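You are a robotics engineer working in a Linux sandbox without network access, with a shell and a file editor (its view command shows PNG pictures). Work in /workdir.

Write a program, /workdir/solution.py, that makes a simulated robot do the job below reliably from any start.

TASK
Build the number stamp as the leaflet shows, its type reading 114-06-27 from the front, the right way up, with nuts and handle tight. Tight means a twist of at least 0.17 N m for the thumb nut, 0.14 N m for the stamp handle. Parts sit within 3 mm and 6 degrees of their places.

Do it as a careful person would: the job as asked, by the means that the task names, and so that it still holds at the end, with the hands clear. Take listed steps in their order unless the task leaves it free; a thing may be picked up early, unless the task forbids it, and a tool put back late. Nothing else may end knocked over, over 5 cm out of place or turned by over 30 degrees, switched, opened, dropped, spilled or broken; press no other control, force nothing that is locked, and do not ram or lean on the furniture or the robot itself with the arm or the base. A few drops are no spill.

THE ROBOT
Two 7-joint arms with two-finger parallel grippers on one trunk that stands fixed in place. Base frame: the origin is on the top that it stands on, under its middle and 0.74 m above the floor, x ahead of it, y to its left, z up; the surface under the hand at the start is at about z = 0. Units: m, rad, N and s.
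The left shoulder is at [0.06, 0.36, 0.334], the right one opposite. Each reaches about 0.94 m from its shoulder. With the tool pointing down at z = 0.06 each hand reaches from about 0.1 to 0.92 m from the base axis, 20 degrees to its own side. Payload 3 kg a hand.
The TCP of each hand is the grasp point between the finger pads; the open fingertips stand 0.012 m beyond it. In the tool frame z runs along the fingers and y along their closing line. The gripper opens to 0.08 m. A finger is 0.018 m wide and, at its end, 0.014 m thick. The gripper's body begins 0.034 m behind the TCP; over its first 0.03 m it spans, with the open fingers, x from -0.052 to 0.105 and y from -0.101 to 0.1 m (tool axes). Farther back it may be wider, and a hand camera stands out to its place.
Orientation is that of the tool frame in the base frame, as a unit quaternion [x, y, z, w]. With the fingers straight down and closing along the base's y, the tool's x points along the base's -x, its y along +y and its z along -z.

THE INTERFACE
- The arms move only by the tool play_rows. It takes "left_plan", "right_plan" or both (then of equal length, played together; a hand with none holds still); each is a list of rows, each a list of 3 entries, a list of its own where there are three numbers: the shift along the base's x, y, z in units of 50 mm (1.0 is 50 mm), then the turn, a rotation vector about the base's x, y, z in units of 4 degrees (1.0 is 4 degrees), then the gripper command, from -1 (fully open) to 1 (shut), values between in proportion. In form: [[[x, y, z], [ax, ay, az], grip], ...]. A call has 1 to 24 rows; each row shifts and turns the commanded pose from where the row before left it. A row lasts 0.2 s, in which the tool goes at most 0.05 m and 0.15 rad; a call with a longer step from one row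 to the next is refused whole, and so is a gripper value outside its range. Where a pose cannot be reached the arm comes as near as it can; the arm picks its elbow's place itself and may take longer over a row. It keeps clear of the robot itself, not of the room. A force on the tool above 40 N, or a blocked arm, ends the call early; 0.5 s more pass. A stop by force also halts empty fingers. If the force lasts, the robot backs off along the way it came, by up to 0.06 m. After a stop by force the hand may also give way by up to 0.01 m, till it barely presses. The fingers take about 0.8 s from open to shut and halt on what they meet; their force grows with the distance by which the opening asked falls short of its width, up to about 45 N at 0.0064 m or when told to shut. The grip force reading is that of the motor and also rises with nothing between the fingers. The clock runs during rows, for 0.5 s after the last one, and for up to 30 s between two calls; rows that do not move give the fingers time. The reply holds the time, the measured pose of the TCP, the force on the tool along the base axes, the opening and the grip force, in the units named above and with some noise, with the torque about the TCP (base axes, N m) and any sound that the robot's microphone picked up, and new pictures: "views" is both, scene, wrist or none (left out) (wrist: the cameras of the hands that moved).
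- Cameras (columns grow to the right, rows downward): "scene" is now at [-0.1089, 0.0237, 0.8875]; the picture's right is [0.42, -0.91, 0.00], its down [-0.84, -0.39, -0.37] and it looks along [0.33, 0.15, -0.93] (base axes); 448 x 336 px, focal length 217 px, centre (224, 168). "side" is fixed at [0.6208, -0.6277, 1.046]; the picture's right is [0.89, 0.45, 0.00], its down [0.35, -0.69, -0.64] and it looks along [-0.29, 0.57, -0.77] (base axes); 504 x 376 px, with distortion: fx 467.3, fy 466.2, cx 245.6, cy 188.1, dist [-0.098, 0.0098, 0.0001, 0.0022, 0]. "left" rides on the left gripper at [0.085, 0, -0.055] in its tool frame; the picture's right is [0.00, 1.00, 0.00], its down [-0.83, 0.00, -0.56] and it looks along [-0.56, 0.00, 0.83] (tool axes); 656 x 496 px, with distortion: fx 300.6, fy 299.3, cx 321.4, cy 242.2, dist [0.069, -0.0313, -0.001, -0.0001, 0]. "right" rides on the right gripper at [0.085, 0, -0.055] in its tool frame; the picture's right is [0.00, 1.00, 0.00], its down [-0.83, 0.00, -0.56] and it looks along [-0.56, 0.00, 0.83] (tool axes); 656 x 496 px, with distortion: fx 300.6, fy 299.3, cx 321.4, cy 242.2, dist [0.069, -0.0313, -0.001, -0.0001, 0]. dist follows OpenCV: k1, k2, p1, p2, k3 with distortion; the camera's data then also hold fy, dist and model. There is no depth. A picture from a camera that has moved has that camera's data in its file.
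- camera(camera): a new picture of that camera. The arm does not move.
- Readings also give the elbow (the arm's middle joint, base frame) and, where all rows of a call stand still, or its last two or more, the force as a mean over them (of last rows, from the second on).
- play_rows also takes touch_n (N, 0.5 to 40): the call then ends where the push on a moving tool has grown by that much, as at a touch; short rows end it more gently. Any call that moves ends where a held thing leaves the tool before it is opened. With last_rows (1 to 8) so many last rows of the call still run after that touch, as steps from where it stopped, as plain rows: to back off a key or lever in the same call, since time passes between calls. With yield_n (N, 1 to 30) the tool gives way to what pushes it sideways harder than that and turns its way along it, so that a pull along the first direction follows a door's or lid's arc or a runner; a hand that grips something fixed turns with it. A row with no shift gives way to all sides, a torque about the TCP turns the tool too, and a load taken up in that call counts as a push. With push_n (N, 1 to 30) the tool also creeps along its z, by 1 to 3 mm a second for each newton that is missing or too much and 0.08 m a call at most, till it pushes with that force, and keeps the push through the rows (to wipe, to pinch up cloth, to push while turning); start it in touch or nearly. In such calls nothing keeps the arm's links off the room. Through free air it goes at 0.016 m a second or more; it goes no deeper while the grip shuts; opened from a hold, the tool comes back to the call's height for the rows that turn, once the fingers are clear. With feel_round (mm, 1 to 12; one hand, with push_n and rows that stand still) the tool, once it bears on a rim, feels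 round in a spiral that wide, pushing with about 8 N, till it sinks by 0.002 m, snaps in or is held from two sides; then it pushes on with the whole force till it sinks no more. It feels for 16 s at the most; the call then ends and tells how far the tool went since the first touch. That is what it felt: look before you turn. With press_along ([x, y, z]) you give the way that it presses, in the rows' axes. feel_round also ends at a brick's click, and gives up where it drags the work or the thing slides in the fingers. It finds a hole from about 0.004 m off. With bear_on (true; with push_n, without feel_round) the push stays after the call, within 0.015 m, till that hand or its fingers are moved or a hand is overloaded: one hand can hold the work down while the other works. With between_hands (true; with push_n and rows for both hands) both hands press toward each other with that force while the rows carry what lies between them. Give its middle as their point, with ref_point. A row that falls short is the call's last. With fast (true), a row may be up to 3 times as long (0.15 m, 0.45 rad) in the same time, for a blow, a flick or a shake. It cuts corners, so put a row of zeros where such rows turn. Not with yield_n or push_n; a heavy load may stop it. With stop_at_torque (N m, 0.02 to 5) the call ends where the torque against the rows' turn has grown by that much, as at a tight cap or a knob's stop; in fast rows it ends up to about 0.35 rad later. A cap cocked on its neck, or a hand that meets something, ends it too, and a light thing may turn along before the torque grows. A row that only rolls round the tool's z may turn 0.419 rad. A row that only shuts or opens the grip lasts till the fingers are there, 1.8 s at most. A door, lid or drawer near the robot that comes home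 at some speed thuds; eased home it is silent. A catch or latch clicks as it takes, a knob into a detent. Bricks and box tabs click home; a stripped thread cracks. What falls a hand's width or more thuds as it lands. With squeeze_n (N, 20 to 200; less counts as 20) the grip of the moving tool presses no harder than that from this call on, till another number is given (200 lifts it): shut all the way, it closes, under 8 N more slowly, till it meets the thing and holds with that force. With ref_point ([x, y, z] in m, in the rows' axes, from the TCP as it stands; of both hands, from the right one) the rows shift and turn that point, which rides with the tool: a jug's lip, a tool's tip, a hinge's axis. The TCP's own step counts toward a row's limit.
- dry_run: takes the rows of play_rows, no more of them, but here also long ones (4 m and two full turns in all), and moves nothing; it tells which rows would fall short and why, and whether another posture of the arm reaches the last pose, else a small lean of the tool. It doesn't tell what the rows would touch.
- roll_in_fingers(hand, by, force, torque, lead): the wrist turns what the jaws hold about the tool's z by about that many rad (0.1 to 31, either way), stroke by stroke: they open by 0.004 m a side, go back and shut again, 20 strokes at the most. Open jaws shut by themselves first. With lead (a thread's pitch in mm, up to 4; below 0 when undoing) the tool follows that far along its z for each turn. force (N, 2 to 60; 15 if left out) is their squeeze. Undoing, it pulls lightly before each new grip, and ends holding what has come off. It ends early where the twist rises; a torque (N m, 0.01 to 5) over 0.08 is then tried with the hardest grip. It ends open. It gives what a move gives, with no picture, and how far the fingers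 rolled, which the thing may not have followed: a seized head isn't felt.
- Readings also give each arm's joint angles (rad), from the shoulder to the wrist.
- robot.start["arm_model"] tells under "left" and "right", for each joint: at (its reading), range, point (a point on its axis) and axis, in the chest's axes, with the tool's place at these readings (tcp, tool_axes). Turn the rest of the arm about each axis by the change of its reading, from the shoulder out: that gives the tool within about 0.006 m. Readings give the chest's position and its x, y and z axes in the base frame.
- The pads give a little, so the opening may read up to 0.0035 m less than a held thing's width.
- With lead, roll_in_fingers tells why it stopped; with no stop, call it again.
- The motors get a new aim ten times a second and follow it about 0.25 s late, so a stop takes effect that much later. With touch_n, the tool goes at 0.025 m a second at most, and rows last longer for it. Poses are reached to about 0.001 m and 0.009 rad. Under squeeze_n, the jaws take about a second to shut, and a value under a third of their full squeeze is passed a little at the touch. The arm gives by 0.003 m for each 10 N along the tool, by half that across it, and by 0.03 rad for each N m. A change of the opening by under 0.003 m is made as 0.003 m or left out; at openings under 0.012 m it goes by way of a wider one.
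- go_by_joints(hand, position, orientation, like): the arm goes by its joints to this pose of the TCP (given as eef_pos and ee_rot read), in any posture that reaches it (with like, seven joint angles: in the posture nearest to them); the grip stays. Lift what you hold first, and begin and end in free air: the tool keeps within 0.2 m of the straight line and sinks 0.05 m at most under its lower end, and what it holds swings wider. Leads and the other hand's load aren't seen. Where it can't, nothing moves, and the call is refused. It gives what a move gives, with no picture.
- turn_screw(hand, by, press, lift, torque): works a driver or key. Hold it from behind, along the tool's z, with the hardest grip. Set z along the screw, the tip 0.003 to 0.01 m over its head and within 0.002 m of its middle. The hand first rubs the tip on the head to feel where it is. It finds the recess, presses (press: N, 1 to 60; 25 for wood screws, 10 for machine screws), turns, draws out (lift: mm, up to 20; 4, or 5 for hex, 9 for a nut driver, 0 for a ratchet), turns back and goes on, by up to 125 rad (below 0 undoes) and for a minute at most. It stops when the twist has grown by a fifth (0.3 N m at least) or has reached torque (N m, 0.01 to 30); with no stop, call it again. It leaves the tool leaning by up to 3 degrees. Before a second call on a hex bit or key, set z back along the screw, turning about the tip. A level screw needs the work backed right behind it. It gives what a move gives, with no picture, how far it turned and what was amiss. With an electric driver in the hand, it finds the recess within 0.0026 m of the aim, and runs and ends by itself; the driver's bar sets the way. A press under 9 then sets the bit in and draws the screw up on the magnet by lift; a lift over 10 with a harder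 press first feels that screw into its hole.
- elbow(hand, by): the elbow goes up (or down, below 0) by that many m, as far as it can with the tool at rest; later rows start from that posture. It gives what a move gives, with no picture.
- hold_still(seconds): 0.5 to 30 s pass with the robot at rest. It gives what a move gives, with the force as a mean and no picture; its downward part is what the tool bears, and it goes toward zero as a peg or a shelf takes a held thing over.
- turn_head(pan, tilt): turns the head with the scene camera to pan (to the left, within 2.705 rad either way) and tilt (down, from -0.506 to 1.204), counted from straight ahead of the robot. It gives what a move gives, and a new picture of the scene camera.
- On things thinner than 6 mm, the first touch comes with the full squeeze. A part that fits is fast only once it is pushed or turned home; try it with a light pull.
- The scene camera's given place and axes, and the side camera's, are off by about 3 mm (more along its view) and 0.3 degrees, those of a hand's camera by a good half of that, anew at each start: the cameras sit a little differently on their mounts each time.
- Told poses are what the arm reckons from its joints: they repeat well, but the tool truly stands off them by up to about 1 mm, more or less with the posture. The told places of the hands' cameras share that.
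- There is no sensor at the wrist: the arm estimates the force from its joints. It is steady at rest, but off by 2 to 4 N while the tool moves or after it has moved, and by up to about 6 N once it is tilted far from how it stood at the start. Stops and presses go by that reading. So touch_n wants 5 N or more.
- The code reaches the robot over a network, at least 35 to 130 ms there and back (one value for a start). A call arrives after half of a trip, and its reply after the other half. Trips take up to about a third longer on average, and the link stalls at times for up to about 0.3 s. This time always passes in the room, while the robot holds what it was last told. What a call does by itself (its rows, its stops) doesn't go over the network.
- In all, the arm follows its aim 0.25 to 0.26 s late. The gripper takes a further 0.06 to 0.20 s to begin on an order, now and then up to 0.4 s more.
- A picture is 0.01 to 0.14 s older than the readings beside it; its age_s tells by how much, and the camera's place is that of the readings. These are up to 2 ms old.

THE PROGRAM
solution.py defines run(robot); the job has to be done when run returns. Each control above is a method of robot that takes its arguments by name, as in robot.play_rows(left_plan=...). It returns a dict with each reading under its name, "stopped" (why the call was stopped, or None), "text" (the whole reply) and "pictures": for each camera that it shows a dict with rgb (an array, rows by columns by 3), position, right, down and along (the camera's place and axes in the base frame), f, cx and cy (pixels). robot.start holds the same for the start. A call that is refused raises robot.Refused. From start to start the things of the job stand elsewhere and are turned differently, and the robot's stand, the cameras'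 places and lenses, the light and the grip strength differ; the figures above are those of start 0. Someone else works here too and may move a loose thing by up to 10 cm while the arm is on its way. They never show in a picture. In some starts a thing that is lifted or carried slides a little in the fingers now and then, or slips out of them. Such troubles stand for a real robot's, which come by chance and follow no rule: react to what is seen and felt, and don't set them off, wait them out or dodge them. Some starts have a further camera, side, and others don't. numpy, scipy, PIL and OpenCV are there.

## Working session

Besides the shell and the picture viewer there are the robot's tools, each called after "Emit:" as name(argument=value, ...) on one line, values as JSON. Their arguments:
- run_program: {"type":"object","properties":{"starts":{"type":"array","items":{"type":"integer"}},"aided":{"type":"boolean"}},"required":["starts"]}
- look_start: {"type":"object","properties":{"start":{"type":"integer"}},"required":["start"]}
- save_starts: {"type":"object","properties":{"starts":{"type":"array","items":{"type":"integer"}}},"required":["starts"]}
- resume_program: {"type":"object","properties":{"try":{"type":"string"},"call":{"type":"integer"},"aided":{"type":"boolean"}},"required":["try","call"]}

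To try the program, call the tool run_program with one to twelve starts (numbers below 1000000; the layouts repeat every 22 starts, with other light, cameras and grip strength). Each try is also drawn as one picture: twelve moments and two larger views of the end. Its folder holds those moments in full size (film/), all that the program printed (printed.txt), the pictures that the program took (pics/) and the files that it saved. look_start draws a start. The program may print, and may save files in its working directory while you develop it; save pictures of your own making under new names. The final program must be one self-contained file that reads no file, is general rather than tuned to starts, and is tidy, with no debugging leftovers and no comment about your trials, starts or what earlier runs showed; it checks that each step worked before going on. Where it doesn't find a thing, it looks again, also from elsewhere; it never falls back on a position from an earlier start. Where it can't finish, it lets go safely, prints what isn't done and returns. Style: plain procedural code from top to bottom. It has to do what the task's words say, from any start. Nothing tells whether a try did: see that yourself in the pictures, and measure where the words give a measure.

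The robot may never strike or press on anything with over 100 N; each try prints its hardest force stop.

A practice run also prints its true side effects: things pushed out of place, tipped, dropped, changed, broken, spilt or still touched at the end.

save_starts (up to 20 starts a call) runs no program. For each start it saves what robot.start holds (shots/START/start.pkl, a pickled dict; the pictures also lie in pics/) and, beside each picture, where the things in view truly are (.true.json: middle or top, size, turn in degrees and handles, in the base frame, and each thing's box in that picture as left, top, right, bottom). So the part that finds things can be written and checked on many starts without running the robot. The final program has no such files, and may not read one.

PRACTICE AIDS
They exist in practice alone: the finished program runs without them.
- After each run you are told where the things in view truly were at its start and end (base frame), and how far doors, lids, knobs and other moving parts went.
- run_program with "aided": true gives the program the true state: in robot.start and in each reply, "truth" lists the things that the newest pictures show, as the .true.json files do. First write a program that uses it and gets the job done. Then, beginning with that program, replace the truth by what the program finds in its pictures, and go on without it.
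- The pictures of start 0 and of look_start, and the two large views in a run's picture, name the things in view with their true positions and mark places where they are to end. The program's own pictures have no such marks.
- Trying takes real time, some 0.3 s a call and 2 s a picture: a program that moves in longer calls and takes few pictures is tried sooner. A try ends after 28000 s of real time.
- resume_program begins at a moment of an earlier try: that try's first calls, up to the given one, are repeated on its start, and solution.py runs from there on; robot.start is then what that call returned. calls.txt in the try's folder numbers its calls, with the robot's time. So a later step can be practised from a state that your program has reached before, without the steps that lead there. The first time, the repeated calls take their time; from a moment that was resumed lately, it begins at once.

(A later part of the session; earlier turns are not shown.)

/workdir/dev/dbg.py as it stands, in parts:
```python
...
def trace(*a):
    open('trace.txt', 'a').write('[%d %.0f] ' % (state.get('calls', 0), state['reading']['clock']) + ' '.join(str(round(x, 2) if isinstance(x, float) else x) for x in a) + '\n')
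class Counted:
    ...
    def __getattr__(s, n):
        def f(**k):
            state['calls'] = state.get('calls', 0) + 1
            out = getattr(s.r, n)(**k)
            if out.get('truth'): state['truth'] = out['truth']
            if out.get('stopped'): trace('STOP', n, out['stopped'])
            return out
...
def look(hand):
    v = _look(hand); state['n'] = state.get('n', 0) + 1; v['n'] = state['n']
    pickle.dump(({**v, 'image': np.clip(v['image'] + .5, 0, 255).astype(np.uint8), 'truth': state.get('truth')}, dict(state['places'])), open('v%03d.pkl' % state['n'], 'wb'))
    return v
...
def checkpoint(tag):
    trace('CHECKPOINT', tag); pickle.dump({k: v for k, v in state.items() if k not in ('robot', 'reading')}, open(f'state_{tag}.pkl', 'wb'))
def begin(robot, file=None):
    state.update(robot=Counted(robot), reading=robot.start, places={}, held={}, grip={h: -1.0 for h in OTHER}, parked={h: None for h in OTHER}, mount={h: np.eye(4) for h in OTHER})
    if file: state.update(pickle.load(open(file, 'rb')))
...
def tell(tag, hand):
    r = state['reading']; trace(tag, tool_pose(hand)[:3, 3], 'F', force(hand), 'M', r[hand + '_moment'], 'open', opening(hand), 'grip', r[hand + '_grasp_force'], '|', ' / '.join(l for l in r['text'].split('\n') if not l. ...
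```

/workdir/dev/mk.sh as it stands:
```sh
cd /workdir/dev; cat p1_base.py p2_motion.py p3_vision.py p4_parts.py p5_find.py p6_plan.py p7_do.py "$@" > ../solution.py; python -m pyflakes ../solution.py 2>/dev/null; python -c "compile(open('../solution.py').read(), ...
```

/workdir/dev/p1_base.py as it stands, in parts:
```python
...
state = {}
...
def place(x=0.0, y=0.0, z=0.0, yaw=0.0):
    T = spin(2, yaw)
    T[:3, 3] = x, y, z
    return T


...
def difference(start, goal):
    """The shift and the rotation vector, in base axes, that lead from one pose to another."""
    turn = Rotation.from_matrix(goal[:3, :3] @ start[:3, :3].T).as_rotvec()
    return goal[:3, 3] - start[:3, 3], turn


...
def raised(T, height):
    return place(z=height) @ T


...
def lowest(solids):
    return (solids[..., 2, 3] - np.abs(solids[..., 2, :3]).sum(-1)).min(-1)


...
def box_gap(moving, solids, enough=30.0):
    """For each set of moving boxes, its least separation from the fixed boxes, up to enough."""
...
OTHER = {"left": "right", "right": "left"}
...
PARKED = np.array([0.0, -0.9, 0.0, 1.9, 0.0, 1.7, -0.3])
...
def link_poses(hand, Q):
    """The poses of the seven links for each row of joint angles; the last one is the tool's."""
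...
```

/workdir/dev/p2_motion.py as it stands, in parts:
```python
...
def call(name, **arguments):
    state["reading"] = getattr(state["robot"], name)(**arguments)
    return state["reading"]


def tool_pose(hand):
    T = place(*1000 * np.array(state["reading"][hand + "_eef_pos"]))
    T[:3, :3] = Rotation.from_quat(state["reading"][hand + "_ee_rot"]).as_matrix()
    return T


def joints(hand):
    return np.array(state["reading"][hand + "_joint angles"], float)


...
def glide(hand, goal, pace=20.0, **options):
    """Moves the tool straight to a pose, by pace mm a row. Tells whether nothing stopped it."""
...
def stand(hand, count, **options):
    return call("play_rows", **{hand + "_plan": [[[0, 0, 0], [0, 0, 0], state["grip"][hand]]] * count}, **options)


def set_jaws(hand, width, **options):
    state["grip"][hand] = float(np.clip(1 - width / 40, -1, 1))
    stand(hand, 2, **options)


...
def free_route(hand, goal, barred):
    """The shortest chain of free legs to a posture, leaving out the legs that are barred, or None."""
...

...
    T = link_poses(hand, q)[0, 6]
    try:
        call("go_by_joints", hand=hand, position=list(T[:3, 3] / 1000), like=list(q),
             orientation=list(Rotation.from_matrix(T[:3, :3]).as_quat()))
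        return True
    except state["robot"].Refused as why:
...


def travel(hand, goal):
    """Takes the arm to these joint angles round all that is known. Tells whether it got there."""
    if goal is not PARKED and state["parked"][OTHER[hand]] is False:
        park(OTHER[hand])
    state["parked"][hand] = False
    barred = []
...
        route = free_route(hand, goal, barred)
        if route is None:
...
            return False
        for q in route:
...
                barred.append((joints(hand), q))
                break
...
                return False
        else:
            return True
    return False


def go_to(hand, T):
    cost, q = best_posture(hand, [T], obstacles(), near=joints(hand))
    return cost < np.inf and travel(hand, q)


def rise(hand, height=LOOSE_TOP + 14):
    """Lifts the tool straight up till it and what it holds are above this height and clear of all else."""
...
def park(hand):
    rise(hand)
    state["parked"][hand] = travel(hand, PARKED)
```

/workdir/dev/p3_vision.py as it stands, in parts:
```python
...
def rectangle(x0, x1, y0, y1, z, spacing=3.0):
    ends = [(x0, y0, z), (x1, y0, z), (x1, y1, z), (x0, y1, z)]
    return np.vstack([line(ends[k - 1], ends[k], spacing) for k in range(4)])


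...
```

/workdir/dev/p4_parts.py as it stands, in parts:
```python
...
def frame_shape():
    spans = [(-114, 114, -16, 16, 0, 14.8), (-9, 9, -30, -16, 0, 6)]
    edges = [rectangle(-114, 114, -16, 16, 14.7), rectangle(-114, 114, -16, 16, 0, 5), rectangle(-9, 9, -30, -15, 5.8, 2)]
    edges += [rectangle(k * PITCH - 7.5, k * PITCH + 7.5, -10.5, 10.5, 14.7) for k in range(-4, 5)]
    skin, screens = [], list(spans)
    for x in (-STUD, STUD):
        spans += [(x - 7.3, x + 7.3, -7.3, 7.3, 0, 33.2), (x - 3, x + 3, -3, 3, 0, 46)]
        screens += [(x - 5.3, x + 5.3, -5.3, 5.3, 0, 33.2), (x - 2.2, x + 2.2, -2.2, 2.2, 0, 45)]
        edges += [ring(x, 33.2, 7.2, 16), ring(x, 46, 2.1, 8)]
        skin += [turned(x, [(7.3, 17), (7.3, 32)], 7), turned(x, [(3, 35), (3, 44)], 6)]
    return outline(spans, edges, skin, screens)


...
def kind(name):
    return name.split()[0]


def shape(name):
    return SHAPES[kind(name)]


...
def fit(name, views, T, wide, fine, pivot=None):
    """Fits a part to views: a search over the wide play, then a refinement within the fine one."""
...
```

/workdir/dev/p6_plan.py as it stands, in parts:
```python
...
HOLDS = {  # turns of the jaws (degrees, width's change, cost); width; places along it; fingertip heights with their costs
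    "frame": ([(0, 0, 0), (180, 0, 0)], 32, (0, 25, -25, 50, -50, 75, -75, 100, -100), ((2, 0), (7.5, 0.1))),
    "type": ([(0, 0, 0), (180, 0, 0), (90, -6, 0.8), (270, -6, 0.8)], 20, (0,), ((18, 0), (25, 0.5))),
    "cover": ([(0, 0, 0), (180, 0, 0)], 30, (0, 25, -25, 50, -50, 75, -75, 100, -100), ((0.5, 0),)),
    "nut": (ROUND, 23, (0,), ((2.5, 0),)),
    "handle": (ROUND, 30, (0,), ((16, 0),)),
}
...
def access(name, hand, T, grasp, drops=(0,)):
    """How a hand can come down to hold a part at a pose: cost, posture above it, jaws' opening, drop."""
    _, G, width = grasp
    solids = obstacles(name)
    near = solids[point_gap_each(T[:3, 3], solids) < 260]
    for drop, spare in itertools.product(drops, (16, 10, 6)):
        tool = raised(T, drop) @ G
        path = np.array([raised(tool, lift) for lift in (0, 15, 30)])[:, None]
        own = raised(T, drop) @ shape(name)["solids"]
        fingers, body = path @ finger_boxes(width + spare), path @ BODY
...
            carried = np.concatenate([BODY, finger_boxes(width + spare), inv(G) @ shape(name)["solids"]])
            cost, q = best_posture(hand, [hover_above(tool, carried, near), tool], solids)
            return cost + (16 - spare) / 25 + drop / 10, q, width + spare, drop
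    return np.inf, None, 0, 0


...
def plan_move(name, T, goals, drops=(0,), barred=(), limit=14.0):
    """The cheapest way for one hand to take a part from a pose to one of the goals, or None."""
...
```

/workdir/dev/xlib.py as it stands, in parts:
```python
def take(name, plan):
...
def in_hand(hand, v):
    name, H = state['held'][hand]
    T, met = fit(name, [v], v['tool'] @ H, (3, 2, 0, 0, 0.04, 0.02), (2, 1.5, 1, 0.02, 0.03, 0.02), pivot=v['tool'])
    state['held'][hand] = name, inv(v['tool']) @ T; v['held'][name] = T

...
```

```bash
cd /workdir/dev; python - <<'E'
s=open('p2_motion.py').read()
a=s.index('def travel'); b=s.index('def go_to')
s=s[:a]+'''def swing(hand, q, halvings=2):
    """Goes one leg by the joints, in halves if the robot refuses it whole. Tells whether it was let through."""
    T = link_poses(hand, q)[0, 6]
    try:
        call("go_by_joints", hand=hand, position=list(T[:3, 3] / 1000), like=list(q),
             orientation=list(Rotation.from_matrix(T[:3, :3]).as_quat()))
        return True
    except state["robot"].Refused as why:
        trace("refused", hand, halvings, joints(hand).round(2), q.round(2), tool_pose(hand)[:3, 3].round(), T[:3, 3].round(), str(why)[-50:])
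    return (halvings > 0 and swing(hand, (joints(hand) + q) / 2, halvings - 1) and not state["reading"]["stopped"]
            and swing(hand, q, halvings - 1))


def travel(hand, goal):
    """Takes the arm to these joint angles round all that is known. Tells whether it got there."""
    if goal is not PARKED and state["parked"][OTHER[hand]] is False:
        park(OTHER[hand])
    state["parked"][hand] = False
    barred = []
    for _ in range(3):
        route = free_route(hand, goal, barred)
        if route is None:
            trace("no route", hand, joints(hand).round(2), goal.round(2))
            return False
        for q in route:
            if not swing(hand, q):
                barred.append((joints(hand), q))
                break
            if state["reading"]["stopped"]:
                return False
        else:
            return True
    return False


'''+s[b:]
open('p2_motion.py','w').write(s)
s=open('p6_plan.py').read()
s=s.replace("        fingers, body = path @","        own = raised(T, drop) @ shape(name)[\"solids\"]\n        fingers, body = path @")
s=s.replace("        if box_gap(fingers, near).min() > 0.2 and lowest(fingers).min() > 0 and min(box_gap(body, near).min(), lowest(body).min()) > 3:",
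"        around = np.concatenate([near, own])\n        if min(box_gap(fingers, around).min(), lowest(fingers).min()) > 0.2 and min(box_gap(body, around).min(), lowest(body).min()) > 3:")
s=s.replace("((2, 0), (7.7, 0.1))","((2, 0), (7.5, 0.1))")
s=s.replace('''"type": ([(0, 0, 0), (180, 0, 0), (90, -6, 0.8), (270, -6, 0.8)], 20, (0,), ((20, 0), (26, 0.5)))''','''"type": ([(0, 0, 0), (180, 0, 0), (90, -6, 0.8), (270, -6, 0.8)], 20, (0,), ((18, 0), (25, 0.5)))''')
s=s.replace("((4, 0),)","((2.5, 0),)").replace("((19, 0),)","((16, 0),)").replace("((0.3, 0),)","((0.5, 0),)")
open('p6_plan.py','w').write(s)
s=open('p4_parts.py').read()
s=s.replace("(-9, 9, -30, -16, 0, 5.5)]","(-9, 9, -30, -16, 0, 6)]").replace("rectangle(-9, 9, -30, -15, 5.5, 2)","rectangle(-9, 9, -30, -15, 5.8, 2)")
open('p4_parts.py','w').write(s)
s=open('x1.py').read()
a=s.index('def run')
open('xlib.py','w').write(s[:a]+'''
def put(name, plan, host, rel, entry, depth=3):
    P = state['places']; hand = plan['hand']; trace('travel', travel(hand, plan['put'][1]))
    rel = inv(P[host]) @ plan['goal']
    for h in (None, entry + 7):
        if h: glide(hand, raised(P[host] @ rel, h) @ inv(state['held'][hand][1]), 10)
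        v = look(hand); in_hand(hand, v); P[host], met = fit(host, [v], P[host], (2, 2, 0, 0, 0, 0.01), (2, 2, 1, 0.003, 0.003, 0.01))
    aim = P[host] @ rel @ inv(state['held'][hand][1]); trace('in hand', state['held'][hand][1][:3].ravel())
    glide(hand, raised(aim, entry + 2), 3); trace('err', *difference(aim, tool_pose(hand)))
    glide(hand, raised(aim, -depth), 2, touch_n=8); tell('down', hand); trace('err', *difference(aim, tool_pose(hand)))
    return aim, P[host] @ rel
def release(name, plan, T):
    hand = plan['hand']; set_jaws(hand, plan['put'][2]); state['held'][hand] = None; state['places'][name] = T; rise(hand); v = look(hand)
    U, met = fit(name, [v], T, (2, 2, 2, 0, 0, 0.0), (2, 2, 2, 0.02, 0.02, 0.02))
def near_truth(T):
    trace('truth', [(t['name'], t['centre'], t['yaw'], t['foot_top_z']) for t in state['truth'] if norm(np.array(t['centre'][:2]) * 1000 - T[:2, 3]) < 9])
''')
E
cat > x3.py <<'E'

def run(robot):
    begin(robot, '/workdir/runs/011_start10/state_frame.pkl'); P = state['places']; state['calls'] = 68
    P['frame'] = P['jig'] = place(245, -1, 0, -np.pi / 2); P['frame'] = raised(P['jig'], 17)
    free = [n for n in P if kind(n) == 'type']
    for i, ch in enumerate('114-06-27'):
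        name = [n for n in free if n.split()[1] == ch][0]; free.remove(name)
        plan = plan_move(name, P[name], [P['frame'] @ place(18 * (i - 4), 0, 0)]); hand = plan['hand']
        trace('=====', name, hand, plan['cost'], plan['grasp'][1][:3].ravel(), plan['take'][2:], plan['put'][2:])
        take(name, plan); aim, T = put(name, plan, 'frame', None, 15)
        if difference(aim, tool_pose(hand))[0][2] > 8:
            stand(hand, 5, push_n=8, feel_round=3, press_along=[0, 0, -1]); tell('felt', hand); trace('err', *difference(aim, tool_pose(hand)))
        release(name, plan, T); near_truth(T)
    checkpoint('types')
E
sh mk.sh dbg.py xlib.py x3.py
```

```text
(no output)
```

Emit:
resume_program(try="011_start10", call=68, aided=true)

```text
refused: call: 1 to 66 in that try
```

```bash
cd /workdir; d=$(ls -d runs/* | tail -1); echo $d; grep -v -e 'STOP play_rows stopped in row' -e 'travel True' -e lifted -e 'in hand' $d/trace.txt | sed -e 's/left joints allow[^/]*//; s/right joints allow[^/]*//; s/the force on the tool changed by as much as was asked.*/TOUCH/' | cut -c1-330 | head -90
```

```text
runs/012_start10
[43 6] refused right [ 0.45 -0.22  0.08  2.28  0.02  1.08  0.52] [ 0.  -0.9  0.   1.9  0.   1.7 -0.3] [ 470. -114.  345.] [ 310. -360.  722.] it found no way there; nothing moved
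[45 8] refused right [ 0.1  -0.31 -0.39  2.46 -0.    1.29  0.24] [ 0.  -0.9  0.   1.9  0.   1.7 -0.3] [ 419. -455.  286.] [ 310. -360.  722.] it found no way there; nothing moved
[47 9] refused right [ 0.13 -0.36 -0.4   2.4  -0.02  1.4   0.27] [ 0.  -0.9  0.   1.9  0.   1.7 -0.3] [ 419. -455.  327.] [ 310. -360.  722.] it found no way there; nothing moved
```

```bash
cd /workdir/dev; python - <<'E'
s=open('dbg.py').read()
s=s.replace("""            state['calls'] = state.get('calls', 0) + 1
            out = getattr(s.r, n)(**k)
""","""            out = getattr(s.r, n)(**k)
            state['calls'] = state.get('calls', 0) + 1
""")
open('dbg.py','w').write(s)
E
sed -i "s/state\['calls'\] = 68/state['calls'] = 66/" x3.py; sh mk.sh dbg.py xlib.py x3.py
cat > tr.sh <<'E'
d=${1:-$(ls -dt /workdir/runs/* | head -1)}; case $d in /*) ;; *) d=/workdir/runs/$d;; esac; echo $d
grep -v -e 'STOP play_rows stopped in row.*changed by as much' -e 'travel True' -e '] find' -e '] type' $d/trace.txt | sed -e 's/left joints allow[^/]*//; s/right joints allow[^/]*//; s/the force on the tool changed by as much as was asked.*/TOUCH/; s/  */ /g; s/\[ /[/g; s/ \]/]/g'
E
```

```text
(no output)
```

Emit:
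resume_program(try="011_start10", call=66, aided=true)

```text
start 10: the program ran to its end; ended at 395 s after 231 calls; force stops 1, the hardest at 40 N; side effects: none; picture: runs/013_start10/film.png
truly, at the start (base frame, m): stamp frame middle [0.328, -0.046, 0.023], turned -72.0 degrees; number type middle [0.313, 0.285, 0.023], turned -80.0 degrees; number type middle [0.376, 0.249, 0.023], turned -80.0 degrees; number type middle [0.274, 0.185, 0.023], turned -80.0 degrees; dash type middle [0.361, 0.34, 0.023], turned -80.0 degrees; number type middle [0.25, 0.321, 0.023], turned -80.0 degrees; number type middle [0.329, 0.195, 0.023], turned -80.0 degrees; dash type middle [0.266, 0.231, 0.023], turned -80.0 degrees; number type middle [0.369, 0.295, 0.023], turned -80.0 degrees; number type middle [0.306, 0.331, 0.023], turned -80.0 degrees; stamp cover middle [0.137, -0.153, 0.008], turned 97.0 degrees; thumb nut middle [0.428, -0.142, 0.008], turned 8.0 degrees; thumb nut middle [0.391, -0.263, 0.008], turned -125.0 degrees; stamp handle middle [0.469, -0.24, 0.018], turned -78.0 degrees; stamp leaflet middle [0.58, 0.035, 0.133], turned -86.0 degrees; cover rest middle [0.29, -0.29, 0.006], turned -90.0 degrees
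truly, at the end (base frame, m): stamp frame middle [0.239, 0.0, 0.04], turned -90.0 degrees; number type middle [0.246, 0.073, 0.033], turned -89.0 degrees; number type middle [0.246, 0.054, 0.033], turned -90.0 degrees; number type middle [0.246, 0.036, 0.033], turned -91.0 degrees; dash type middle [0.246, -0.036, 0.033], turned -90.0 degrees; number type middle [0.246, 0.0, 0.033], turned -91.0 degrees; number type middle [0.245, -0.018, 0.033], turned -90.0 degrees; dash type middle [0.246, 0.018, 0.033], turned -90.0 degrees; number type middle [0.246, -0.054, 0.033], turned -91.0 degrees; number type middle [0.343, -0.073, 0.007], turned 70.0 degrees; stamp cover middle [0.137, -0.153, 0.008], turned 97.0 degrees; thumb nut middle [0.428, -0.142, 0.008], turned 8.0 degrees; thumb nut middle [0.391, -0.263, 0.008], turned -125.0 degrees; stamp handle middle [0.469, -0.24, 0.018], turned -78.0 degrees; cover rest middle [0.29, -0.29, 0.006], turned -90.0 degrees; spare type middle [0.384, 0.204, 0.023], turned -80.0 degrees
```

```bash
cd /workdir/dev; sh tr.sh | grep -v -e lifted -e 'in hand' -e 'at grasp' | cut -c1-260 | head -52; sh tr.sh | grep -e ==== -e down -A1 -e felt | grep -v -e '^--' -e fit | tail -n +10 | cut -c1-200
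```

```text
/workdir/runs/013_start10
[66 91] ===== type 1 5 right 1.54 [-1. 0. 0. 0. 0. 1. 0. 0. -0. 0. -1. 30.] (36, 0) (36, 0)
[72 103] fit type 1 5 [21] at [312.45 285.09 5.] moved [-1.27 0.05 0.] [0. 0. -0.95] met 0.94
[74 105] fit type 1 5 [22] at [312.78 284.53 5.] moved [0.33 -0.56 0.] [0. 0. 0.3] met 0.97
[75 106] err [-0.48 0.77 0.4] [0. 0. 0.]
[77 109] closed [312.3 285.2 35.2] F [-0.1 -1.1 0.4] M [0.2, -0.04, 0.15] open 20.0 grip 41.0 | 
[80 112] fit type 1 5 [23] at [313.59 281.72 64.47] moved [0.22 -2.3 -0.73] [-1.17 0.73 -0.06] met 0.93
[83 115] fit type 1 5 [24] at [245. 67.96 65.71] moved [0.01 -0.26 -0.17] [0.17 -0. -0.13] met 0.82
[83 115] fit frame [24] at [244.37 -0.82 17.17] moved [-0.63 0.18 0.17] [0.02 -0.03 0.01] met 0.93
[85 117] fit type 1 5 [25] at [244.13 71.02 39.5] moved [-0.68 0.13 0.16] [-0.24 -0.03 -0.98] met 0.85
[85 117] fit frame [25] at [244.84 -0.63 17.36] moved [0.47 0.19 0.2] [-0. 0.01 -0.03] met 0.95
[86 118] err [0.02 0.46 16.82] [0. 0.01 -0.]
[87 119] down [245.2 74.6 62.] F [-0.1 -2.1 -1.5] M [0.23, -0.04, 0.24] open 20.0 grip 40.9 | / stopped in row 5 (right hand): TOUCH
[87 119] err [0.42 0.66 13.62] [-0. 0.01 -0.]
[88 119] STOP play_rows stopped in row 5 (right hand): it sank and bears again, or is held from two sides; the commanded pose is now the measured one
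[88 125] felt [244.9 70.8 44.9] F [0.8 -0.6 -0.6] M [0.06, 0.05, 0.23] open 20.0 grip 41.1 | / the right tool went since the first touch: [-0.0002, -0.0037, -0.0168] / stopped in row 5 (right hand): it sank and bears again, or is held from two sides; the comma
[88 125] err [0.12 -3.14 -3.48] [-0. 0.01 -0.]
[91 128] fit type 1 5 [26] at [244.67 71.48 15.02] moved [-0.19 0.11 -2.36] [0.26 0.53 0.23] met 0.94
[91 128] truth [('number type', [0.246, 0.072, 0.033], -89.0, [0.015, 0.051])]
[91 128] ===== type 1 10 right 0.63 [1. -0. -0. 0. -0. -1. 0. 0. -0. 0. -1. 30.] (36, 0) (36, 0)
[95 134] fit type 1 10 [27] at [375.22 249.69 5.] moved [-1.29 0.62 0.] [0. 0. 0.12] met 0.84
[97 136] fit type 1 10 [28] at [375.45 250.44 5.] moved [0.23 0.75 0.] [0. 0. -0.02] met 0.93
[98 137] err [-0.45 0.96 0.3] [-0. -0. -0.]
[100 140] closed [375.2 251.3 35.] F [0.1 -1.3 0.3] M [0.12, 0.07, 0.23] open 20.0 grip 41.1 | 
[103 143] fit type 1 10 [29] at [374.34 252.13 64.46] moved [-0.68 2.31 -0.64] [1.3 0.46 0.01] met 0.88
[106 147] fit type 1 10 [30] at [244.27 54.53 76.37] moved [0.02 0.16 -0.29] [-0.37 0.02 0.1] met 0.89
[106 147] fit frame [30] at [244.59 -0.51 17.12] moved [-0.26 0.12 -0.25] [-0.08 0. 0.11] met 0.94
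[108 148] fit type 1 10 [31] at [244.5 53.72 38.56] moved [-0.07 -0.14 0.01] [-0.16 0.13 0.04] met 0.89
[108 148] fit frame [31] at [244.63 -0.39 17.42] moved [0.05 0.11 0.3] [-0.02 -0.02 -0.02] met 0.96
[109 149] err [0.23 0.63 17.42] [-0.01 0. -0.01]
[110 151] down [244.8 52.6 61.7] F [-0.2 -1.6 0.8] M [0.29, -0.08, 0.42] open 20.0 grip 40.8 | / stopped in row 5 (right hand): TOUCH
[110 151] err [0.23 0.03 13.42] [-0.01 -0. -0.01]
[111 151] STOP play_rows stopped in row 5 (right hand): it sank and bears again, or is held from two sides; the commanded pose is now the measured one
[111 158] felt [244. 55.9 44.8] F [0.9 -0.3 0.1] M [0.14, -0.01, 0.31] open 20.0 grip 41.1 | / the right tool went since the first touch: [-0.0009, 0.0029, -0.0171] / stopped in row 5 (right hand): it sank and bears again, or is held from two sides; the comman
[111 158] err [-0.57 3.33 -3.48] [0.01 0.01 -0.]
[114 160] fit type 1 10 [32] at [243.89 53.22 15.34] moved [-0.67 -0.38 -2.] [0.02 0.14 -0.06] met 0.97
[114 160] truth [('number type', [0.244, 0.053, 0.033], -90.0, [0.015, 0.051])]
[114 160] ===== type 4 3 right 0.47 [1. -0. -0. 0. -0. -1. 0. 0. -0. 0. -1. 30.] (36, 0) (36, 0)
[118 164] fit type 4 3 [33] at [272.6 186.04 5.] moved [-0.84 0.84 0.] [0. 0. 0.22] met 0.9
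[120 166] fit type 4 3 [34] at [272.51 185.8 5.] moved [-0.09 -0.24 0.] [0. 0. -0.25] met 0.94
[121 168] err [1.09 1.4 0.3] [-0. -0. 0.]
[123 170] closed [273.2 186.9 35.3] F [1.2 -1.2 1.] M [0.32, 0.0, 0.06] open 20.0 grip 40.5 | 
[126 173] fit type 4 3 [35] at [273.2 184.1 64.94] moved [1.01 -1.29 0.53] [-1.07 -0.37 -0.07] met 0.86
[129 176] fit type 4 3 [36] at [244.64 32.73 78.27] moved [-0.36 -0.52 0.43] [0.27 0.39 -0.1] met 0.85
[129 176] fit frame [36] at [243.86 -0.27 17.21] moved [-0.78 0.13 -0.21] [-0.05 -0. -0.02] met 0.97
[131 177] fit type 4 3 [37] at [243.42 35.33 39.11] moved [0.19 0.19 -0.11] [0. -0.08 1.05] met 0.83
[131 177] fit frame [37] at [243.82 -0.35 17.59] moved [-0.04 -0.09 0.38] [0.02 0. -0.07] met 0.94
[132 179] err [0.65 0.4 17.1] [0. 0. 0.]
[133 180] down [244.3 38.9 62.7] F [-0.3 -1.2 1.] M [0.24, -0.12, 0.05] open 20.0 grip 41.1 | / stopped in row 4 (right hand): TOUCH
[133 180] err [0.25 0.9 15.7] [0. 0. 0.]
[134 180] STOP play_rows stopped in row 5 (right hand): it sank and bears again, or is held from two sides; the commanded pose is now the measured one
[134 189] felt [243.6 36.5 45.2] F [1.5 -0.3 0.5] M [-0.06, 0.17, 0.17] open 20.0 grip 41.6 | / the right tool went since the first touch: [-0.0007, -0.0025, -0.0173] / stopped in row 5 (right hand): it sank and bears again, or is held from two sides; the comm
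[111 158] err [-0.57 3.33 -3.48] [0.01 0.01 -0.]
[114 160] ===== type 4 3 right 0.47 [1. -0. -0. 0. -0. -1. 0. 0. -0. 0. -1. 30.] (36, 0) (36, 0)
[133 180] down [244.3 38.9 62.7] F [-0.3 -1.2 1.] M [0.24, -0.12, 0.05] open 20.0 grip 41.1 | / stopped in row 4 (right hand): TOUCH
[133 180] err [0.25 0.9 15.7] [0. 0. 0.]
[134 189] felt [243.6 36.5 45.2] F [1.5 -0.3 0.5] M [-0.06, 0.17, 0.17] open 20.0 grip 41.6 | / the right tool went since the first touch: [-0.0007, -0.0025, -0.0173] / stopped in row 5 (right hand): 
[134 189] err [-0.45 -1.5 -1.8] [0.03 0. 0.]
[137 192] ===== type - 2 right 1.19 [0.98 -0. -0.17 0. -0. -1. 0. 0. -0.17 0. -0.98 31.38] (36, 0) (36, 0)
[156 212] down [243.9 19.3 63.1] F [-0.2 -0.2 0.7] M [-0.01, -0.1, 0.14] open 19.5 grip 40.6 | / stopped in row 4 (right hand): TOUCH
[156 212] err [-0.28 -0.21 14.8] [-0. 0. -0.]
[157 217] felt [244.8 17.5 46.4] F [0.4 -1.1 0.] M [0.14, 0.02, 0.3] open 19.5 grip 41.1 | / the right tool went since the first touch: [0.0007, -0.002, -0.0166] / stopped in row 5 (right hand): it sa
[157 217] err [0.62 -2.01 -1.9] [-0. 0.01 0.]
[160 220] ===== type 0 0 left 2.35 [-0.98 0. -0.17 0. 0. 1. 0. 0. 0.17 0. -0.98 31.38] (36, 0) (36, 0)
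[164 229] refused left 2 [-0.36 -0.38 0.5 2.92 1.52 0.54 -1.81] [-0.19 0.13 0.76 2.82 2.56 -0.41 -3.43] [422. 316. 185.] [251. 321. 96.] it found no way there; nothing moved
[190 263] down [245.4 -2.1 46.5] F [-0.2 0.7 1.2] M [-0.12, -0.07, 0.05] open 19.2 grip 41.3 | 
[190 263] err [-0.6 -0.42 -3.] [0. -0. -0.01]
[193 266] ===== type 6 7 right 0.65 [1. -0. -0. 0. -0. -1. 0. 0. -0. 0. -1. 30.] (36, 0) (36, 0)
[213 292] down [245.2 -19.4 62.4] F [0.2 -1.1 0.4] M [0.24, 0.06, 0.05] open 19.2 grip 40.9 | / stopped in row 4 (right hand): TOUCH
[213 292] err [0.14 -0.29 13.76] [-0.01 -0. 0.]
[214 298] felt [243.6 -16.1 46.1] F [-0.8 -1.4 0.4] M [0.3, -0.19, 0.12] open 19.2 grip 40.7 | / the right tool went since the first touch: [-0.0016, 0.003, -0.0161] / stopped in row 5 (right hand): i
[214 298] err [-1.46 3.01 -2.54] [0. 0.01 0.]
[217 301] ===== type - 8 right 1.2 [1. -0. -0. 0. -0. -1. 0. 0. -0. 0. -1. 30.] (36, 0) (36, 0)
[234 322] down [244.6 -33.6 58.4] F [1. -2.4 -0.3] M [0.2, 0.05, 0.29] open 19.2 grip 41.3 | / stopped in row 6 (right hand): TOUCH
[234 322] err [0.75 0.71 11.2] [-0. 0. 0.]
[235 327] felt [244.2 -35.1 45.6] F [0.1 -0.7 1.] M [0.04, -0.19, 0.35] open 19.2 grip 41.4 | / the right tool went since the first touch: [-0.0004, -0.0015, -0.0129] / stopped in row 5 (right hand): 
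[235 327] err [0.35 -0.79 -1.6] [-0.01 -0. -0.]
[238 330] ===== type 2 9 left 1.03 [-1. 0. 0. 0. 0. 1. 0. 0. -0. 0. -1. 30.] (36, 0) (36, 0)
[257 354] down [244.4 -52.8 62.6] F [-0.6 -0.3 1.5] M [0.07, 0.05, 0.06] open 19.2 grip 40.7 | / stopped in row 5 (left hand): TOUCH
[257 354] err [-0.22 -0.55 13.16] [0. -0. -0.01]
[258 361] felt [245.9 -55.2 45.8] F [0.4 0. 1.3] M [0.05, 0.19, -0.06] open 19.2 grip 41.2 | / the left tool went since the first touch: [0.0017, -0.0026, -0.0168] / stops so far: 1, the hardest at 40
[258 361] err [1.28 -2.95 -3.64] [0. 0. -0.01]
[261 364] ===== type 7 4 left 1.55 [-1. 0. 0. 0. 0. 1. 0. 0. -0. 0. -1. 30.] (36, 0) (36, 0)
[281 392] down [243.3 -74.5 45.8] F [0.3 0.1 1.7] M [0.16, -0.02, 0.0] open 0.0 grip 30.0 | / stops so far: 1, the hardest at 40 N
[281 392] err [-0.68 0.62 -3.04] [-0. -0. -0.]
```

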